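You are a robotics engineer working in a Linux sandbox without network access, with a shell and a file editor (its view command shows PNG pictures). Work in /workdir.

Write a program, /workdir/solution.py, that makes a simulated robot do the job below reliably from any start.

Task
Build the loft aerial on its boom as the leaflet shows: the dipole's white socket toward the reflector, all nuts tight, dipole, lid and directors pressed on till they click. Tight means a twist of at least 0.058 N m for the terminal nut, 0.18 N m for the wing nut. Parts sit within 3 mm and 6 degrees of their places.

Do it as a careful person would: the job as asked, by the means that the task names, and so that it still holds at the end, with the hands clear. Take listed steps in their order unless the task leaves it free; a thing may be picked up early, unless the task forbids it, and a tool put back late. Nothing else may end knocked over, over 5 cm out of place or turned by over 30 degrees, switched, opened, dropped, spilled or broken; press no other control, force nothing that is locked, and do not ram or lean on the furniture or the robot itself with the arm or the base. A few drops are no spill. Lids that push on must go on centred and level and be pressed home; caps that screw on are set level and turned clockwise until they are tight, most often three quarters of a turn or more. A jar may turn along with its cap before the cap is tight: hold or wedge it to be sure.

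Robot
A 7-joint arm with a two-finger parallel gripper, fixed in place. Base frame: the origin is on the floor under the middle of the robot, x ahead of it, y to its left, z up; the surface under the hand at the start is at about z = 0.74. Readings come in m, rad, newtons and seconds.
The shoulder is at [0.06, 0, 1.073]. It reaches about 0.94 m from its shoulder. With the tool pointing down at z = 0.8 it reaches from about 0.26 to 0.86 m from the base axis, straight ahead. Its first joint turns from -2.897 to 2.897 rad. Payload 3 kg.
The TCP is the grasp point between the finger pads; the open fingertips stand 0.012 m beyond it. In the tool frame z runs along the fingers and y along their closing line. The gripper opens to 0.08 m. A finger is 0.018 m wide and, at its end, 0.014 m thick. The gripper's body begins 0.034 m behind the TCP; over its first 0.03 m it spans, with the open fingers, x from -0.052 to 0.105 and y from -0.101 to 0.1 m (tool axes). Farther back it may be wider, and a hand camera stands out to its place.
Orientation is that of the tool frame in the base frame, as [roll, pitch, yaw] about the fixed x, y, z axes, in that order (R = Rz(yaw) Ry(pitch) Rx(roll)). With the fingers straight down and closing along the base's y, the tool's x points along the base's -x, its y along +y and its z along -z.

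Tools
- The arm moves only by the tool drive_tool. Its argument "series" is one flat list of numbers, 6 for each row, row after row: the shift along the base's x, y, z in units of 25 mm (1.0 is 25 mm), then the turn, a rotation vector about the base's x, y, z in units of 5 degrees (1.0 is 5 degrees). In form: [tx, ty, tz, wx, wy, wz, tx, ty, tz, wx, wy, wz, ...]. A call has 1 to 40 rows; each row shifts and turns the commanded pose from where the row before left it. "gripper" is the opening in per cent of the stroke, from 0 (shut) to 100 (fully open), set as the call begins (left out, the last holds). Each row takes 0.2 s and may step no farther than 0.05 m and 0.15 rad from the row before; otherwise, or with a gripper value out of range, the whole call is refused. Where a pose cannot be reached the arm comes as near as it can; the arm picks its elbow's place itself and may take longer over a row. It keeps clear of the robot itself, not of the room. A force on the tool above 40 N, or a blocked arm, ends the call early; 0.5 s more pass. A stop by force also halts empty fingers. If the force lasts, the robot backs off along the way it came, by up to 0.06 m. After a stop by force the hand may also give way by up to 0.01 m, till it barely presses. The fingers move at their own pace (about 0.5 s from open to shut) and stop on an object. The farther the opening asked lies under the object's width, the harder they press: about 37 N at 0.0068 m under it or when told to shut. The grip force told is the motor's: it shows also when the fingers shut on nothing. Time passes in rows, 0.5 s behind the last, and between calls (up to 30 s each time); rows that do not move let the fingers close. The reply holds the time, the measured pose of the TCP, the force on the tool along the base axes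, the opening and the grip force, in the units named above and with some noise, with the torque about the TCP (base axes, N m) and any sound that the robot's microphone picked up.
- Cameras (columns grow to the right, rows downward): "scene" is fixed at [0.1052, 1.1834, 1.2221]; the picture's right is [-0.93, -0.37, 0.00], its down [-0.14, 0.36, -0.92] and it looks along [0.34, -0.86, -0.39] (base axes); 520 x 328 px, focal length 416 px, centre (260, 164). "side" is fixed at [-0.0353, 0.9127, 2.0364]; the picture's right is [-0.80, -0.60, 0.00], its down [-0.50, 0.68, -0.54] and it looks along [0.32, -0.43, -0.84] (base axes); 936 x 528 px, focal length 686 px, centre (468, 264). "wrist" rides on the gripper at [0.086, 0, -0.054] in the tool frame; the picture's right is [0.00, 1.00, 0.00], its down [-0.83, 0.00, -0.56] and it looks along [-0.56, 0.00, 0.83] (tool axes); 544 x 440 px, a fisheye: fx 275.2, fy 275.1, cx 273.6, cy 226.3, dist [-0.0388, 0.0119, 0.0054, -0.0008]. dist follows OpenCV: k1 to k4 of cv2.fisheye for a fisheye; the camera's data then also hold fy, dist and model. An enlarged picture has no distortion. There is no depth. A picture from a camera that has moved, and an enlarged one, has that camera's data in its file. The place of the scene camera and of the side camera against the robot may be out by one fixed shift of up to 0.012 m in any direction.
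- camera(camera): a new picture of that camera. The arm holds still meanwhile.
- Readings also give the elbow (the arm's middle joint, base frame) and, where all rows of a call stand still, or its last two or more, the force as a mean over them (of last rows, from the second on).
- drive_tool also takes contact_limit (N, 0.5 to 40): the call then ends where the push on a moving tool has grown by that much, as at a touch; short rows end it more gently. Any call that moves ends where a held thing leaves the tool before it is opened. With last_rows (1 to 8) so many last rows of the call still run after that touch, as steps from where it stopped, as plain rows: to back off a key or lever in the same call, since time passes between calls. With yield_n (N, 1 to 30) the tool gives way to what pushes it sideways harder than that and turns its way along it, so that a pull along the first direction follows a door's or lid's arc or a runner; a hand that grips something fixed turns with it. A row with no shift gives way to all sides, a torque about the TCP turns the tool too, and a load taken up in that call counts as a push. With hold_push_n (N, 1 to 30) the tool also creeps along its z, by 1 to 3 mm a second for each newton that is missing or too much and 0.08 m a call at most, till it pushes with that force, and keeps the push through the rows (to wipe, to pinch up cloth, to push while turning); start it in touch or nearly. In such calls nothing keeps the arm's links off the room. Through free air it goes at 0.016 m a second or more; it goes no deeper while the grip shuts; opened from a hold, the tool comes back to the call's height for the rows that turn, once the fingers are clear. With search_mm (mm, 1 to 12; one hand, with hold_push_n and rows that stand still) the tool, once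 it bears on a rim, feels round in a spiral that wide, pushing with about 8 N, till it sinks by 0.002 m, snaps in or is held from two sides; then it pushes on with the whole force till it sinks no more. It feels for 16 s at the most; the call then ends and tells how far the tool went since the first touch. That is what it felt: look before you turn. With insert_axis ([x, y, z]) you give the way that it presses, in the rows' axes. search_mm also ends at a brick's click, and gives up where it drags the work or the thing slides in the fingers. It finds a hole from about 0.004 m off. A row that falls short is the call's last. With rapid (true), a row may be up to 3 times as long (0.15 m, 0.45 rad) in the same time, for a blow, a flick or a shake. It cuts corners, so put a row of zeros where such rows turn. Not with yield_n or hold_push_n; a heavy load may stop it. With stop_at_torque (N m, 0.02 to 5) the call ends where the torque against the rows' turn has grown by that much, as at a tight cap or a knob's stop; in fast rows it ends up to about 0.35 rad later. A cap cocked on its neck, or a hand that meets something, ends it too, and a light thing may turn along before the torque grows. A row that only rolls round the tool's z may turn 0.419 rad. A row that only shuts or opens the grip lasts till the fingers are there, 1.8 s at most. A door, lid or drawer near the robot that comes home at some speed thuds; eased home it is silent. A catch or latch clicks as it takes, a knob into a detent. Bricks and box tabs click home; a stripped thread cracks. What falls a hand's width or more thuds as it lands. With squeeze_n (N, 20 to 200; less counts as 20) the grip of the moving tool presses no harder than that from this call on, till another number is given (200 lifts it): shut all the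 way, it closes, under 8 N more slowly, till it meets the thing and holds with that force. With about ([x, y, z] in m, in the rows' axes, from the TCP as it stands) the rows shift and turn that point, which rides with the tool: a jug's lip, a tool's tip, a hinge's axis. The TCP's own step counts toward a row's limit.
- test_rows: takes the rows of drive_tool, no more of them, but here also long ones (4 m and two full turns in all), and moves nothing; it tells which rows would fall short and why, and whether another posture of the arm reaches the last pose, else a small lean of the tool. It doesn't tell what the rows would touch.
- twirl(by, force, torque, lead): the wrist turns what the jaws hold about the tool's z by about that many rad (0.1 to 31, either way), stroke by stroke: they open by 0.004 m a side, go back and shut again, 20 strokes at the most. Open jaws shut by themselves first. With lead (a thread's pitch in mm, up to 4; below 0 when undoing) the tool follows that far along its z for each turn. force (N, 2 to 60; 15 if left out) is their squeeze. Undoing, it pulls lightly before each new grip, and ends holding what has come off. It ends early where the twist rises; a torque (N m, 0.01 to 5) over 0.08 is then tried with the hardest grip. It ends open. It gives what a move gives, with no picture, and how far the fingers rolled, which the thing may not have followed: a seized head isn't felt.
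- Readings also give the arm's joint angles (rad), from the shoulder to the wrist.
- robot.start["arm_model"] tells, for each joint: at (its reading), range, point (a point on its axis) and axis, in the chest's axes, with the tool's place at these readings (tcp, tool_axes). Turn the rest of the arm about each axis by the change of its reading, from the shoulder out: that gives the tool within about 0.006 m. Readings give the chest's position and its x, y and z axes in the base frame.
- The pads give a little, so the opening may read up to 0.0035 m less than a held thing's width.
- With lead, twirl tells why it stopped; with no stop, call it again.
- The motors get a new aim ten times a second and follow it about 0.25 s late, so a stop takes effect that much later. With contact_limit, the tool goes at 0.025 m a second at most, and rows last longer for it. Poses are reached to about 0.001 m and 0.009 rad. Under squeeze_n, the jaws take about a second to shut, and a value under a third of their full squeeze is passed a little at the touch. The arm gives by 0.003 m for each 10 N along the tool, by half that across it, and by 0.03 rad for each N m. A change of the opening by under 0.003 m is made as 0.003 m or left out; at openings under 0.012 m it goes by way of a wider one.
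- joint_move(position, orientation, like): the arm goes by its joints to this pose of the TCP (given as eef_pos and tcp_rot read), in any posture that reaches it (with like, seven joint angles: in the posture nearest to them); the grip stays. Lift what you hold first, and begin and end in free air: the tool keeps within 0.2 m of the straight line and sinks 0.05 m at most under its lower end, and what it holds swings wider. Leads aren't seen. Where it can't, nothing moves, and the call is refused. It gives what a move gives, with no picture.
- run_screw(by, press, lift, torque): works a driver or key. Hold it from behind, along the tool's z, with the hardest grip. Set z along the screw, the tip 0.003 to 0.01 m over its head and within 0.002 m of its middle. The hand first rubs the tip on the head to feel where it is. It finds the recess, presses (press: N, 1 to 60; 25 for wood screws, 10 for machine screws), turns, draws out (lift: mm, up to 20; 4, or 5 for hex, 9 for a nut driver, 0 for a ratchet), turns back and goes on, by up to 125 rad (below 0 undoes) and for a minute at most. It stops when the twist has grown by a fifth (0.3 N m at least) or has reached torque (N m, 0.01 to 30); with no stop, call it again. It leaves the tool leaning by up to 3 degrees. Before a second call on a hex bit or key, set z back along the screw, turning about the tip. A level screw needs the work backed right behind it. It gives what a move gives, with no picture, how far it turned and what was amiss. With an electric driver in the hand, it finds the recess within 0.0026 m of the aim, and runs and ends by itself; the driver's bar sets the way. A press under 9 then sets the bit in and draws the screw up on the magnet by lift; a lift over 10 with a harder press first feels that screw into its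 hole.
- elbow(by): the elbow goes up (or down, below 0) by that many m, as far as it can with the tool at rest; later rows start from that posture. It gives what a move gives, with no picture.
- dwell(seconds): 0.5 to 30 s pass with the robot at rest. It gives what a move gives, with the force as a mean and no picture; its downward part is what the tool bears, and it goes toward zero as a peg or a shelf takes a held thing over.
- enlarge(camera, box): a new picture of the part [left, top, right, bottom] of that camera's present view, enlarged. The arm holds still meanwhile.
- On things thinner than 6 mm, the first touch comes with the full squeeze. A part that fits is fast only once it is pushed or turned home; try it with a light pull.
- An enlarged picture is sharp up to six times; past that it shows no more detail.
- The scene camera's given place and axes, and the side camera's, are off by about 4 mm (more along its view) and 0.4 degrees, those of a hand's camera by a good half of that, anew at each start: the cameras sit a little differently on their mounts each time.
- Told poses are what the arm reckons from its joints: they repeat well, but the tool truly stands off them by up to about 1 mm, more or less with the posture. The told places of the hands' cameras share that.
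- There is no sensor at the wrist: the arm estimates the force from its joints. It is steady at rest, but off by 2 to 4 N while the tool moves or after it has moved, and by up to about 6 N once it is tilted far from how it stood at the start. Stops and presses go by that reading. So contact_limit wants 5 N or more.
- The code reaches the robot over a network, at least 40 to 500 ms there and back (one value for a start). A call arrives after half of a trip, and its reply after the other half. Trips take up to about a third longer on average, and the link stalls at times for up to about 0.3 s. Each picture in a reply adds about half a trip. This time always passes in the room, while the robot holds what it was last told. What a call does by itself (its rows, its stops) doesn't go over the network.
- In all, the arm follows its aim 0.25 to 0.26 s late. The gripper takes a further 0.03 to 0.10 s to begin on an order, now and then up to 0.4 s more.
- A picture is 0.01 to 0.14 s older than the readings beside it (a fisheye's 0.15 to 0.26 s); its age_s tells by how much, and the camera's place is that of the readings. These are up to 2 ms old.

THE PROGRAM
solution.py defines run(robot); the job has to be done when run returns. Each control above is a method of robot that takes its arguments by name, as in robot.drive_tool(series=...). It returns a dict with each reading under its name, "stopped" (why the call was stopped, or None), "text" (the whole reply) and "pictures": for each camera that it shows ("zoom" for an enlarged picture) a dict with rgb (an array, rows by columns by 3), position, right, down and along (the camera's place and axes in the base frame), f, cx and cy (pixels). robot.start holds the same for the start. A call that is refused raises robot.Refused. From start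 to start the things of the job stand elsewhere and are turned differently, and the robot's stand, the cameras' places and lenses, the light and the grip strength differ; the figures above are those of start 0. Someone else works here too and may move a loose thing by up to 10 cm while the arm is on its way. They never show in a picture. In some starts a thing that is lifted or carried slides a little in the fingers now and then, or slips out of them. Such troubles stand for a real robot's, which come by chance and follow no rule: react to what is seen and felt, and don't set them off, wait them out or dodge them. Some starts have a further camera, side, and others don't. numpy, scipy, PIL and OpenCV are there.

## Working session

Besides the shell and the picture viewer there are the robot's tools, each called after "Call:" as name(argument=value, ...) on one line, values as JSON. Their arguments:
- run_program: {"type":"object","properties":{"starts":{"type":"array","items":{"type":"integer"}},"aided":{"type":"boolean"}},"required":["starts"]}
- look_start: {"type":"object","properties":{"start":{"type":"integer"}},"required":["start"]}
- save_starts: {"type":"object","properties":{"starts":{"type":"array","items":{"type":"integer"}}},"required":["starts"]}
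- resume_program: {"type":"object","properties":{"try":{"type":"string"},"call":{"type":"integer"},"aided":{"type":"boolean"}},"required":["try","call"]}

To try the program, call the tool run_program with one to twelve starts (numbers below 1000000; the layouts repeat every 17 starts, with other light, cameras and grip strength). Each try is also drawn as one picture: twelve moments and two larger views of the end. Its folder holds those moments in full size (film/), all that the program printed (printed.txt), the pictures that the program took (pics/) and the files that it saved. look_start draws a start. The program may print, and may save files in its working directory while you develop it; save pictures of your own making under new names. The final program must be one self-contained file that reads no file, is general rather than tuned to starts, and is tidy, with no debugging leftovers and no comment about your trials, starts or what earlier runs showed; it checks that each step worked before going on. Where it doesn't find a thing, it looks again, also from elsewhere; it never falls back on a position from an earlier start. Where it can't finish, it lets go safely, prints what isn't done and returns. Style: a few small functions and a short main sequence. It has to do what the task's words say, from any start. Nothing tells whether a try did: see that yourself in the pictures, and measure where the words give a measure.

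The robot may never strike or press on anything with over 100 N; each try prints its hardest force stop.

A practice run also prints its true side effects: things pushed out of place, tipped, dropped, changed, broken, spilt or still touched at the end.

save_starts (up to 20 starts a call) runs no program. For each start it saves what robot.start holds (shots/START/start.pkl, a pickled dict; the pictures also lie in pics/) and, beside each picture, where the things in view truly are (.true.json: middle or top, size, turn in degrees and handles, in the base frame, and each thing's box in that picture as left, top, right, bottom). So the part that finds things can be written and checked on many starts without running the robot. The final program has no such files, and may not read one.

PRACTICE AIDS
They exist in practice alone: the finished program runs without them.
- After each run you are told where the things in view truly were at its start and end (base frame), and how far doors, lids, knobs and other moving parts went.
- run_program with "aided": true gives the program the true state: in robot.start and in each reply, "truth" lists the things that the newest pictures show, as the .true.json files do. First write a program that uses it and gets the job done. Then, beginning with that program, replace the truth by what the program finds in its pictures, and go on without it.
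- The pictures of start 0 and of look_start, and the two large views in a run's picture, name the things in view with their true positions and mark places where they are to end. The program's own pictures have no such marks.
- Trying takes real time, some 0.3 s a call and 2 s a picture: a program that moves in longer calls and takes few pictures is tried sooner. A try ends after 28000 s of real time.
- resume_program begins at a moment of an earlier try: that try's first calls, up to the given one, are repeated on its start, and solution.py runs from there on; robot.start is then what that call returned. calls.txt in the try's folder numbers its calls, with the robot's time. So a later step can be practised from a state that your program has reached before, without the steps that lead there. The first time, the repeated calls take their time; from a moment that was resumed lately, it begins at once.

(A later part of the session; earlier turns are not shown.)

```bash
cd /workdir && wc -l src/*.py && cat src/e_bench.py
```

```text
   161 src/a_geom.py
   182 src/b_models.py
   175 src/c_fit.py
   193 src/d_arm.py
   183 src/e_bench.py
   314 src/f_find.py
   344 src/g_plan.py
   282 src/h_handle.py
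   189 src/i_mount.py
    67 src/j_main.py
  2090 total


# ---------------------------------------------------------------- keeping clear of things

ROLLED_OVER = 1.9
SLANTS = ((0, -0.5, 1), (0.45, 0.3, 1), (-0.45, 0.3, 1))
TRAVEL_HEIGHTS = np.array((0.05, 0.08, 0.13, 0.18, 0.24, 0.31, 0.38, 0.46))


class Part:
    """A part's pose is None while it is not known, and its grasp is None unless it is in the hand.
    It may have tumbled into any of its rests, or lean on something; a glimpse needs a closer look."""

    def __init__(self, kind):
        self.kind, self.shape, self.pose, self.grasp, self.mounted = kind, kind.shape, None, None, False
        self.failures, self.source, self.last_spot, self.vain_searches, self.tries = [], None, None, 0, 0
        self.tumbled = self.leans = self.glimpsed = False
        self.slants = itertools.cycle(SLANTS)

    middle = property(lambda self: apply(self.pose, self.kind.middle))

    def lose(self, spot):
        self.pose, self.grasp, self.mounted, self.leans, self.last_spot = None, None, False, False, spot

    def setbacks(self, tool):
        """The cost of trying again near poses of the tool that have failed: too high after two failures."""
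        count = sum(distance < 0.008 and angle < 12 for distance, angle in (gap(tool, T) for T in self.failures))
        return (0.0, 2.0, np.inf)[min(count, 2)]


class Bench:
    """What is known to stand where, in the base frame. Part n is meant for step n."""

    def __init__(self, boom=None):
        self.boom, self.leaflet, self.parts = boom, None, [Part(kind) for kind, _ in STEPS]
        self.in_work = None

    @property
    def table(self):
        """The boom's frame, let down onto the table."""
        return self.boom @ shift(z=-BOOM_HEIGHT)

    def seat(self, part):
        return self.boom @ STEPS[self.parts.index(part)][1]

    def loose(self):
        return [part for part in self.parts if part.pose is not None and not part.mounted]

    def left_to_mount(self):
        return [part for part in self.parts if not part.mounted]

    def missing(self):
        return [part for part in self.parts if part.pose is None]

    def fixtures(self):
        return [(BOOM, self.boom), (NEXT_TABLE, self.table)] + [(LEAFLET, self.leaflet)] * (self.leaflet is not None)

    def things(self, without=None):
        return self.fixtures() + [(part.shape, part.pose) for part in self.parts
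                                  if part is not without and part.pose is not None]

    def room(self, without=None):
        return Room(self.table, self.things(without), 0.1 if self.missing() else 0.016)

    def room_ahead(self, part):
        """The room as it will be when the part's step comes."""
        earlier = self.parts[:self.parts.index(part)]
        later = [(other.shape, other.pose) for other in self.parts[len(earlier) + 1:] if other.pose is not None]
        return Room(self.table, self.fixtures() + later + [(other.shape, self.seat(other)) for other in earlier])


class Room:
    """Tells how much room the hand, its load and the forearm have among some things."""

    def __init__(self, table, things, headroom=0.016):
        self.table, self.to_table, self.headroom = table, inv(table), headroom
        self.cloud = np.vstack([apply(pose, shape.cloud) for shape, pose in things]).astype(np.float32)
        self.tree = cKDTree(self.cloud)

    def over_table(self, shape, T):
        return apply(self.to_table @ T, shape.corners)[:, 2].min()

    def set_down(self, shape, T):
        return shift(z=-self.over_table(shape, T)) @ T

    def around(self, shape, T, most=0.02):
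        to_walls = ((WALL_X, WALL_Y) - apply(self.to_table @ T, shape.corners)[:, :2]).min()
        return min(to_walls, shape.clearance((self.cloud - np.float32(T[:3, 3])) @ np.float32(T[:3, :3]), most))

    def forearm_clear(self, kinematics, postures, margin=0.016):
        """For each posture, whether the balls that stand for the arm's links keep clear."""
        tools, axes, joints = kinematics.forward(postures)
        wrist, along, across = joints[:, 5], axes[:, 4], axes[:, 5]
        spots = np.stack([tools[:, :3] @ (0, 0, -0.19, 1), tools[:, :3] @ (0, 0, -0.255, 1),
                          wrist, wrist + 0.075 * across, wrist + 0.055 * across - 0.11 * along,
                          wrist - 0.22 * along, joints[:, 3]], 1)
        x, y, z = apply(self.to_table, spots).transpose(2, 0, 1)
        return (np.minimum.reduce([WALL_X - x, WALL_Y - y, z, self.tree.query(spots)[0]]) > 0.064 + margin).all(1)

    def passable(self, bodies, poses, margin):
        """Whether the bodies, each a shape with its pose in the tool, keep a margin at all the tool's poses."""
        return all(self.around(shape, T @ held, margin) >= margin for T in poses for shape, held in bodies)


def route(arm, room, goal, posture, bodies):
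    """The poses along the lowest clear way from above the hand to above a goal, and their postures."""
    kinematics, heights = arm.kinematics, room.table[2, 3] + TRAVEL_HEIGHTS
    for margin in (0.016, 0.009, 0.002):
        for first, last in zip(kinematics.lifts(arm.aim, arm.joints, heights),
                               kinematics.lifts(goal, posture, heights)):
            postures = np.linspace(first, last, 2 + int(np.abs((last - first) * (3, 3, 2, 2, 1, 1, 1)).max() / 0.1))
            middle = list(kinematics.forward(postures)[0])
            lowest = min(room.over_table(shape, T @ held) for T in middle for shape, held in bodies)
            slants = [T for low, high in ((arm.aim, middle[0]), (goal, middle[-1]))
                      if np.linalg.norm((high - low)[:2, 3]) > 0.01 for T in between(low, high, 0.012)]
            if (lowest > room.headroom and room.forearm_clear(kinematics, postures, margin).all()
                    and room.passable(bodies, middle, margin) and room.passable(bodies, slants, 0.002)):
                if margin < 0.016: log('   narrow', margin, middle[-1][2, 3])
                return middle, postures
    raise NoWay("there is no clear way for the hand")


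def by_rows(arm, poses, postures, goal):
    """Follows a route in rows, and at its end brings the elbow to where it was planned."""
    if not arm.move(*thinned([arm.aim] + poses + [goal])[1:-1]):
        return False
    swings = int(np.abs(arm.joints - postures[-1]).max() / 0.3 + 0.2)
    with contextlib.suppress(Trouble):
        for posture in np.linspace(arm.joints, postures[-1], 1 + swings)[1:]:
            arm.swing(poses[-1], posture)
    return not arm.reading["stopped"]


def by_joints(arm, poses, postures, _):
    """Follows a route posture by posture."""
    arm.move(poses[0])
    for T, posture in list(zip(poses, postures))[:0:-3][::-1]:
        if not arm.reading["stopped"]:
            arm.swing(T, posture)
    return not arm.reading["stopped"]


def travel(arm, room, goal, posture, load=()):
    """Takes the hand to a pose in free air; by the joints if the wrist has to roll over or the rows fall short."""
    bodies, gently = [(hand_shape(round(arm.opening / MM)), np.eye(4)), *load], {"contact_limit": 15} if load else {}
    for follow in (by_rows, by_joints)[int(max(abs(posture[4]), abs(arm.joints[4])) > ROLLED_OVER):]:
        if follow is by_joints: log('   by joints', arm.joints, posture)
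        if follow(arm, *route(arm, room, goal, posture, bodies), goal) and arm.move(goal, **gently):
            return
        if arm.reading["stopped"]:
            break
    reason = (arm.reading["stopped"] or "out of reach").split(";")[0]
    raise (Bump if "force" in reason else Trouble)(f"a move fell short ({reason})")


def thinned(poses):
    """Leaves out the poses that lie close to the one before."""
    kept = poses[:2]
    for T, following in zip(poses[2:-2], poses[3:-1]):
        distance, angle = gap(kept[-1], following)
        if distance > 0.045 or angle > 8:
            kept.append(T)
    return kept + poses[-2:]


def viewpoint(arm, room, target, distance, side, blockers):
    """A reachable, clear pose from which the camera sees the target, as nearly from that side as
    may be, with its posture."""
    lens = arm.mount @ turn(X, 10) @ shift(z=distance)
    poses = np.array([T @ shift(*-lens[:3, 3]) for yaw in range(0, 360, 20) for lean in (-55, -45, -34, -24, -10, 10)
                      for T in [pointing_down(target, yaw, lean)]])
    postures, reached = arm.kinematics.postures(poses)
    eyes = (poses @ arm.mount)[:, :3, 3]
    off_side = np.arccos(np.clip((eyes - target) @ side / distance / np.linalg.norm(side), -1, 1))
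    cost = 3 * off_side + 0.3 * np.abs(postures - arm.joints).sum(1) + arm.kinematics.strain(postures)
    for shape, T in blockers:
        if np.linalg.norm(apply(T, shape.corners) - target, axis=1).min() < 0.3:
            cost += [3 * shape.hides(apply(inv(T), [target]), apply(inv(T), eye), 0.012)[0] for eye in eyes]
    reached &= room.forearm_clear(arm.kinematics, postures)
    for i in np.flatnonzero(reached)[np.argsort(cost[reached])]:
        if room.passable([(hand_shape(80), np.eye(4))], [poses[i], shift(z=0.05) @ poses[i]], 0.02):
            return poses[i], postures[i]
    raise NoWay("the camera cannot get a sight of the place")
```

```bash
cd /workdir && cat src/f_find.py src/j_main.py
```

```text
# ---------------------------------------------------------------- finding things

def spot_boom(view, height):
    """The best place in a wide view for a bright bar of the boom's length: (score, pose)."""
    grey = np.log(view.smooth.min(2) + 10)
    cells = np.arange(-0.6, 0.6, 0.003)
    along = np.r_[[-0.5] * 10, [1.0] * 171, [-0.5] * 10].astype(np.float32) / 171
    best = (0.0, None)
    for yaw in np.arange(0, 180, 1.0):
        frame = shift(*view.camera[:2, 3], height) @ turn(Z, yaw)
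        level = view.top_view(grey, frame, cells)
        sides = np.maximum(np.roll(level, 6, 0), np.roll(level, -6, 0))
        ridge = np.clip((level - sides) / 0.5, 0, 1) * (np.minimum(np.roll(level, 8, 0), np.roll(level, -8, 0)) > 0)
        score = cv2.sepFilter2D(ridge, -1, along, np.ones(3, np.float32) / 3, borderType=cv2.BORDER_CONSTANT)
        row, column = np.unravel_index(score.argmax(), score.shape)
        if score[row, column] > best[0]:
            best = score[row, column], frame @ shift(cells[column], cells[row])
    return best


def find_boom(arm):
    """Looks over the table from high up, first where the fixed camera is aimed. The stud's end of
    the boom is the one on the robot's left."""
    scene = camera_pose(arm.robot.start["pictures"]["scene"])
    aimed_at = scene[:3, 3] + scene[:3, 2] * (TABLE_Z - scene[2, 3]) / scene[2, 2]
    for offset in (15, 40, -5, 65, 25, 5):
        bearing = heading(aimed_at) + offset
        goal = pointing_down(apply(turn(Z, bearing), (0.6, 0, 1.22)), bearing, -15)
        arm.swing(goal, arm.kinematics.postures(goal[None])[0][0])
        view = arm.picture((70, 30, 474, 300))
        score, middle = spot_boom(view, TABLE_Z + BOOM_HEIGHT)
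        if score > 0.85:
            boom = middle @ turn(Z, 180 * (np.cross(middle[:3, 3], middle[:3, 0])[2] > 0)) @ shift(-0.198)
            values, _ = fit(lambda at: [(view, BOOM, on_table(boom, at), view.fingers())],
                            (0.01, 0.01, 1e-5, 0.02), (8, 4, 2, 1))
            return on_table(boom, values)
    raise Trouble("the boom was not found")


def on_table(T, values):
    """The pose shifted along the base's axes and turned about the upright through it."""
    return shift(*(T[:3, 3] + values[:3])) @ turn(Z, np.degrees(values[3])) @ shift(*-T[:3, 3]) @ T


def calibrate(arm, bench):
    """Finds the boom's pose and the camera's true place on the hand, from pictures of the fingers
    and of the boom with the hand rolled three ways. Tells whether the pictures bear them out."""
    views = []
    for x, rolls in ((0.05, (1.2, -0.9, -3.0)), (0.35, (-3.0, -0.9, 1.2))):
        spot = apply(bench.boom, (x, -0.02, 0.22))
        posture = arm.kinematics.postures(pointing_down(spot, heading(spot))[None])[0][0]
        for posture[6] in rolls:
            arm.swing(arm.kinematics.forward(posture[None])[0][0], posture)
            views.append(arm.look(apply(bench.boom, [(x - 0.11, 0, 0), (x + 0.11, 0, 0)]), 0.02))
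    fingers = [arm.look(apply(arm.tool, (0, 0.047 * s, 0)), 0.02) for s in SIDES]

    def scene(values):
        for view in views + fingers:
            view.camera = view.tool @ arm.told_mount @ nudge(values[4:])
        boom = on_table(bench.boom, values)
        return ([(view, BOOM, boom, view.fingers()) for view in views]
                + [(view, FINGER, T, []) for view in fingers for _, T in view.fingers()])

    spread = (0.01, 0.01, 0.00015, 0.02) + (0.004,) * 3 + (0.005,) * 3
    values, _ = fit(lambda values: scene(values)[:len(views)], spread, (5, 3, 1.5, 0.7))
    values, share = fit(scene, spread, (1.5, 0.7, 0.3, 0.15, 0.1), values)
    bench.boom, arm.correction = on_table(bench.boom, values), nudge(values[4:])
    arm.table_colour = np.median([view.middle_colour for view in views], axis=0)
    return share > 0.6


class Sighting:
    """A place where a kind of part explains a picture's colours: over an area (m2) in all, and so
    well (up to 1) for the share of it that is in sight. Its edges are the share that was found, and
    its weight is what all that speaks for it."""

    def __init__(self, kind, pose, area, quality, in_sight):
        self.kind, self.pose, self.area, self.quality, self.in_sight = kind, pose, area, quality, in_sight
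        self.edges = self.weight = 0.0

    sure = property(lambda self: self.in_sight > 0.5 and self.edges > 0.5 and self.quality + self.edges > 1.15)


def stencil(kind, T, eye, frame, cells):
    """The part as the eye sees it against the frame's plane, in three layers: the faces of its own
    colour, its tubes, and a rim round it where its colour should not be. A standing screen mirrors the table."""
    labels, eye, T = np.zeros((len(cells),) * 2, np.uint8), apply(inv(frame), eye), inv(frame) @ T
    looks = {**LOOKS_LIKE, "mirror": "mirror" if upright(T) else "light"}
    solids = [(apply(T, solid), looks.get(c, c)) for solid, c in zip(kind.shape.solids, kind.shape.colours)]
    for points, colour in sorted(solids, key=lambda solid: solid[0][:, 2].max() - (solid[1] == "mirror")):
        cast = eye[:2] + (points[:, :2] - eye[:2]) * eye[2] / np.maximum(eye[2] - points[:, 2:], 0.01)
        fill(labels, (cast - cells[0]) / (cells[1] - cells[0]), {kind.colour: 1, "tube": 2}.get(colour, 3))
    rim = cv2.dilate(labels, np.ones((7, 7))).astype(bool) & (labels == 0)
    return np.dstack([labels == 1, labels == 2, rim]).astype(np.float32)


def search(view, open_sight, table, kind, rest, spot, reach):
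    """The best sighting, within a reach of a spot, of a kind of part in one of its rests, and the best
    one with it facing the other way."""
    cell = np.clip(kind.radius / 45, 0.5 * MM, 5 * MM)
    own, grey = view.colour(kind.colour), view.colour("light")
    evidence = np.dstack([2 * own - 1, 1.3 * grey - 0.3, -own, np.ones_like(own)]) * open_sight[..., None]
    frame = shift(*spot[:2], table[2, 3] + 0.01)
    slant = np.linalg.norm((view.eye - spot)[:2]) / (view.eye - spot)[2]
    size = int((kind.radius + slant * (kind.shape.high - kind.shape.low)[2]) / cell) + 4
    slack = int(reach / cell) + 1
    laid = view.top_view(evidence, frame, cell * np.arange(-size - slack, size + slack + 1))
    colours, sight = np.ascontiguousarray(laid[..., :3]), laid[..., 3]

    def attempt(yaw):
        T = shift(*spot[:2], table[2, 3]) @ turn(Z, yaw) @ rest
        layers = stencil(kind, T, view.eye, frame, cell * np.arange(-size, size + 1))
        scores = cv2.matchTemplate(colours, layers, cv2.TM_CCORR)
        row, column = np.unravel_index(scores.argmax(), scores.shape)
        body = layers[..., 0] + 0.6 * layers[..., 1]
        seen = (body * sight[row:row + len(body), column:column + len(body)]).sum()
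        return Sighting(kind, shift(cell * (column - slack), cell * (row - slack)) @ T, scores.max() * cell ** 2,
                        scores.max() / (seen + 1), seen / (body.sum() + 1))

    def polished(yaws):
        return max((attempt(yaw + step) for yaw in yaws[:3] for step in (0, -5, -2.5, 2.5, 5)),
                   key=lambda found: found.area)

    span = 360 // (len(kind.twins) if abs(rest[2, 2]) > 0.99 else 1)
    ranked = sorted(range(0, span, 10), key=lambda yaw: -attempt(yaw).area)
    opposite = [yaw for yaw in ranked if span == 360 and abs(wrap(yaw - ranked[0])) > 90]
    return [polished(yaws) for yaws in ([yaw for yaw in ranked if yaw not in opposite], opposite) if yaws]


def about_middle(kind, T, values):
    """The pose shifted and turned about the part's middle, along and about the base's axes."""
    middle = apply(T, kind.middle)
    return shift(*middle) @ nudge(values) @ shift(*-middle) @ T


def upright(T):
    return bool(T[2, 2] > 0.94)


def refine(view, kind, T, blockers, reach=3.0, rise=0.05):
    """Fits a part that rests on the table to the view's edges, within a reach along the table and a
    rise across it (mm)."""
    def pose(values):
        return about_middle(kind, T, np.r_[values[:3], 0, 0, values[3]])

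    values, share = fit(lambda at: [(view, kind.shape, pose(at), view.hand() + blockers)],
                        (reach * MM, reach * MM, rise * MM, 0.1), np.geomspace(reach / 2, 0.35, 4))
    return pose(values * (1, 1, 0, 1)), share


def identify(view, bench, others, kinds, tumbled, spot, reach):
    """The likeliest sighting near a spot of one of the kinds, in a usual rest unless it has tumbled."""
    open_sight = view.uncovered(others + view.hand())
    sightings = [sighting for kind in kinds for rest in kind.rests[:None if kind in tumbled else kind.usual]
                 for sighting in search(view, open_sight, bench.table, kind, rest, spot, reach + 0.4 * kind.radius)]
    most = max(sighting.area * (sighting.in_sight > 0.5) for sighting in sightings)
    likely = [sighting for sighting in sightings if sighting.area > 0.7 * most and sighting.quality > 0.25]
    for sighting in likely:
        kind = sighting.kind
        sighting.pose, sighting.edges = refine(view, kind, sighting.pose, others, max(3.0, 40 * kind.radius))
        seen_edges = len(outline(view, kind.shape, sighting.pose, others))
        sighting.weight = sighting.area * (sighting.edges - 0.5) * seen_edges
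    log('   hyp', [(s.kind.name[:3], round(np.degrees(np.arccos(np.clip(s.pose[2, 2], -1, 1)))), round(57 * s.pose[2, 0]), round(float(s.area * 1e4), 1), round(float(s.quality), 2), round(s.edges, 2), round(float(s.weight * 1e2), 1)) for s in sightings if s.edges])
    return max(sightings, key=lambda sighting: (sighting.sure, sighting.weight))


def spot_leaflet(view, bench):
    """The leaflet's pose as a wide view shows it, or None."""
    spot, open_sight = apply(bench.table, (0.2, 0.29, 0)), view.uncovered(bench.things() + view.hand())
    for reach in (0.14, 0.06, 0.03, 0.02):
        found = search(view, open_sight, bench.table, SHEET, SHEET.rests[0], spot, reach)[0]
        spot = apply(found.pose, SHEET.middle) * (1, 1, 0) + spot * Z
    pose, share = refine(view, SHEET, found.pose, bench.things(), 10.0)
    log('leaflet', found.quality, found.in_sight, share, check(SHEET, pose))
    return pose if found.quality > 0.6 and found.in_sight > 0.6 and share > 0.6 else None


def on_bench(bench, kind, points):
    """Whether the middle of such a part may be at the points. The large ones may reach over to
    the next table, which holds other things."""
    x, y, _ = apply(inv(bench.table), points).T
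    return (x > (-0.5 if kind.radius > 0.1 else -0.35)) & (x < WALL_X - 0.01) & (y > TABLE_FRONT) & (y < WALL_Y - 0.01)


def patches(view, bench, kind):
    """The middles of the unexplained patches of a kind's colour, the largest first."""
    cell, frame = 0.002, bench.table @ shift(0.2, 0.0, 0.01)
    cells = np.arange(-0.7, 0.7, cell)
    laid = view.top_view(view.colour(kind.colour) * view.uncovered(bench.things() + view.hand()), frame, cells)
    _, _, stats, middles = cv2.connectedComponentsWithStats(np.uint8(cv2.GaussianBlur(laid, (0, 0), 1.0) > 0.5))
    areas = stats[1:, cv2.CC_STAT_AREA] * cell ** 2
    spots = apply(frame, np.c_[middles[1:] * cell + cells[0], np.zeros(len(areas))])
    likely = (areas > 0.0035 * kind.radius) & on_bench(bench, kind, spots)
    return spots[likely][np.argsort(-areas[likely])]


def in_view(view, kind, pose, blockers):
    """The share of a part that a view should show."""
    points = apply(pose, kind.shape.cloud)
    shown = view.shows(view.project(points))
    for shape, T in view.hand() + blockers:
        shown[shown] = ~shape.hides(apply(inv(T), points[shown]), apply(inv(T), view.eye))
    return shown.mean()


def notice(view, bench):
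    """Forgets the loose parts that the view shows to be gone, and finds in it those that are missing."""
    for part in bench.loose():
        others = bench.things(part)
        if in_view(view, part.kind, part.pose, others) > 0.7:
            pose, share = refine(view, part.kind, part.pose, others)
            if share <= 0.5: log('FORGET', part.kind.name, share, check(part.kind, part.pose))
            part.pose = pose
            if share <= 0.5:
                part.lose(part.middle)
    for kinds in LOOK_ALIKES:
        tried = []
        while len(tried) < 10 and (missing := {part.kind: part for part in bench.missing() if part.kind in kinds}):
            spots = [spot for spot in patches(view, bench, kinds[-1])
                     if all(np.linalg.norm(spot - t) > 0.01 for t in tried)]
            if not spots:
                break
            tried.append(spots[0])
            tumbled = {part.kind for part in bench.missing() if part.tumbled}
            found = identify(view, bench, bench.things(), kinds, tumbled, spots[0], 0.008)
            log('   try', found.kind.name, found.sure, found.quality, found.in_sight, found.edges, apply(inv(bench.table), spots[0])[:2])
            middle = apply(found.pose, found.kind.middle)
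            if found.sure and found.kind in missing and on_bench(bench, found.kind, middle):
                part = missing[found.kind]
                part.pose, part.glimpsed = found.pose, found.in_sight < 0.8
                log('found', found.kind.name, found.quality, found.in_sight, found.edges, check(found.kind, found.pose))


# ---------------------------------------------------------------- finding a part that lies on or against other things

def colour_volume(views, kind, others, corner, cell, size):
    """For each cell of a block of space, how far the views agree (-1 to 1) that it holds something
    of a kind's colour, or a tube."""
    grid = corner + cell * np.moveaxis(np.indices(size), 0, -1).reshape(size[0], -1, 3)
    total = 0.0
    for view in views:
        evidence = np.dstack([2 * view.colour(name) - 0.8 for name in (kind.colour, "light")])
        evidence *= view.uncovered(others + view.hand())[..., None]
        total += cv2.remap(evidence, view.project(grid).astype(np.float32), None, cv2.INTER_LINEAR) - 0.2
    volume = gaussian_filter(total.reshape(*size, 2) / len(views), (0.7, 0.7, 0.7, 0))
    return volume - 0.8 * gaussian_filter(np.maximum(volume, 0), (3, 3, 3, 0))


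def coloured_points(kind, rng):
    """Points about a part's middle on its solids of its own colour (layer 0) and on its tubes (layer 1)."""
    found = []
    for solid, colour in zip(kind.shape.solids, kind.shape.colours):
        look = {**LOOKS_LIKE, "mirror": "light"}.get(colour, colour)
        if look in (kind.colour, "tube"):
            points = rng.choice(face_points(ConvexHull(solid), 0.7 * MM), int(np.ptp(solid, axis=0).max() / MM * 10))
            found.append(np.c_[points - kind.middle, np.full(len(points), look == "tube")])
    chosen = rng.permutation(np.vstack(found))[:160]
    return np.float32(chosen[:, :3]), np.int32(chosen[:, 3])


def guess_poses(views, kind, others, spot, reach=0.2, cell=0.003):
    """Poses, unlike each other, in which a part would fill the cells of its colour round a spot."""
    corner, size = np.r_[spot[:2] - reach, TABLE_Z - cell], (int(2 * reach / cell),) * 2 + (int(0.18 / cell),)
    volume, rng = colour_volume(views, kind, others, corner, cell, size), np.random.default_rng(0)
    points, layers = coloured_points(kind, rng)

    def score(turns, middles):
        turned = points @ np.float32(turns.as_matrix()).transpose(0, 2, 1)
        cells = (turned + np.float32(middles - corner)[:, None]) / cell
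        i, j, k = np.moveaxis(np.clip(np.int32(cells + 0.5), 0, np.int32(size) - 1), -1, 0)
        return np.where(k > 0, volume[i, j, k, layers], -1).mean(1)

    filled = corner + cell * np.argwhere(volume[..., 0] >= volume[..., 0].max() - 0.5 * abs(volume[..., 0].max()))
    turns = Rotation.random(60000, random_state=0)
    middles = rng.choice(filled, len(turns)) - turns.apply(rng.choice(points[layers == 0], len(turns)))
    best = np.argsort(-score(turns, middles))[:600]
    turn_steps = np.minimum(0.6, 0.02 / np.ptp(points, axis=0)[[1, 0, 1]])
    for spread in np.geomspace(2, 0.15, 24):
        copies, steps = np.repeat(best, 20), spread * rng.normal(size=(20 * len(best), 6))
        steps[::20] = 0
        turns = turns[copies] * Rotation.from_rotvec(steps[:, 3:] * turn_steps)
        middles = middles[copies] + 0.006 * steps[:, :3]
        scores = score(turns, middles)
        best = scores.reshape(-1, 20).argmax(1) + 20 * np.arange(len(best))
    poses = []
    for i in best[np.argsort(-scores[best])]:
        T = nudge(np.r_[middles[i], turns[i].as_rotvec()]) @ shift(*-kind.middle)
        gaps = (gap(T, other @ twin) for other in poses for twin in kind.twins)
        if len(poses) < 32 and all(distance > 0.008 or angle > 15 for distance, angle in gaps):
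            poses.append(T)
    return poses


def find_in_space(views, bench, part, spot):
    """Gives the part the pose near a spot that best fits its edges to several views, whichever way
    up and on whatever it lies, if there is a good one."""
    kind, others, room, most = part.kind, bench.things(part), bench.room(part), 0.0
    for guess in guess_poses(views, kind, others + [(FLOOR, bench.table)], spot):
        values, share = fit(lambda at: [(view, kind.shape, about_middle(kind, guess, at), view.hand() + others)
                                        for view in views],
                            (6 * MM,) * 3 + (0.4,) * 3, (4, 3, 2, 1.2, 0.7, 0.35))
        pose = about_middle(kind, guess, values)
        over_table, from_things = room.over_table(kind.shape, pose), room.around(kind.shape, pose)
        off_rest = min(np.abs(np.abs(pose[2, :3]) - np.abs(rest[2, :3])).max() for rest in kind.rests)
        leans = bool(over_table > 2.5 * MM or off_rest > 0.07)
        seen_edges = sum(len(outline(view, kind.shape, pose, view.hand() + others)) for view in views)
        weight = (share - 0.7) * seen_edges - 15 * (leans and from_things > 5 * MM)
        if share > 0.55: log('   space', kind.name, round(share, 2), round(weight), round(over_table * 1000, 1), round(from_things * 1000, 1), 'seen', round(np.mean([in_view(view, kind, pose, others) for view in views]), 2), check(kind, pose))
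        if (weight > most and abs(min(over_table, from_things)) < 5 * MM
                and on_bench(bench, kind, apply(pose, kind.middle))
                and np.mean([in_view(view, kind, pose, others) for view in views]) > 0.3):
            part.pose, part.leans, most = pose, leans, weight


# ---------------------------------------------------------------- the job

def advance(arm, bench, part):
    """Mounts the part if it stands ready, else makes one move toward that."""
    locate(arm, bench, part)
    room = bench.room(part)
    for margin in () if part.leans else MARGINS:
        if plan := plan_mount(arm.kinematics, bench, room, part, part.pose, margin):
            return mount(arm, bench, part, *plan)
    return prepare(arm, bench, part)


def rescue(arm, bench, part):
    """Moves a part out of the way of what is yet to be mounted."""
    locate(arm, bench, part)
    if not stays_in_reach(arm.kinematics, bench, part):
        prepare(arm, bench, part)


def attempt(action, arm, bench, part):
    bench.in_work = part
    try:
        action(arm, bench, part)
    except Trouble as trouble:
        print(f"Starting again: {trouble}.")
        log('TROUBLE', trouble)
        for _ in range(3):
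            with contextlib.suppress(Trouble):
                return recover(arm, bench, isinstance(trouble, Bump))


def do_step(arm, bench, part):
    """Works on a part till it is mounted, or till an earlier one has had to come off again."""
    for later in bench.parts[bench.parts.index(part) + 1:]:
        for _ in range(4):
            if later.pose is not None and (later.glimpsed or not stays_in_reach(arm.kinematics, bench, later)):
                attempt(rescue, arm, bench, later)
    while bench.left_to_mount()[:1] == [part]:
        if part.tries >= 24 or part.vain_searches > 2:
            raise Trouble(f"the {part.kind.name} could not be mounted")
        part.tries += 1
        attempt(advance, arm, bench, part)


def look_round(arm, bench):
    """Finds the boom, the leaflet and the parts."""
    for _ in range(3):
        bench.boom = find_boom(arm)
        if calibrate(arm, bench):
            bench.leaflet = find_leaflet(arm, bench)
            return survey(arm, bench, bench.parts)
    raise Trouble("the boom could not be measured")


def run(robot):
    arm, bench = Arm(robot), Bench()
    try:
        look_round(arm, bench)
        while bench.left_to_mount():
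            do_step(arm, bench, bench.left_to_mount()[0])
        print("The aerial is built.")
    except Trouble as trouble:
        print(f"Stopped: {trouble}. Not mounted: {', '.join(part.kind.name for part in bench.left_to_mount())}.")
    with contextlib.suppress(Trouble):
        withdraw(arm)
```

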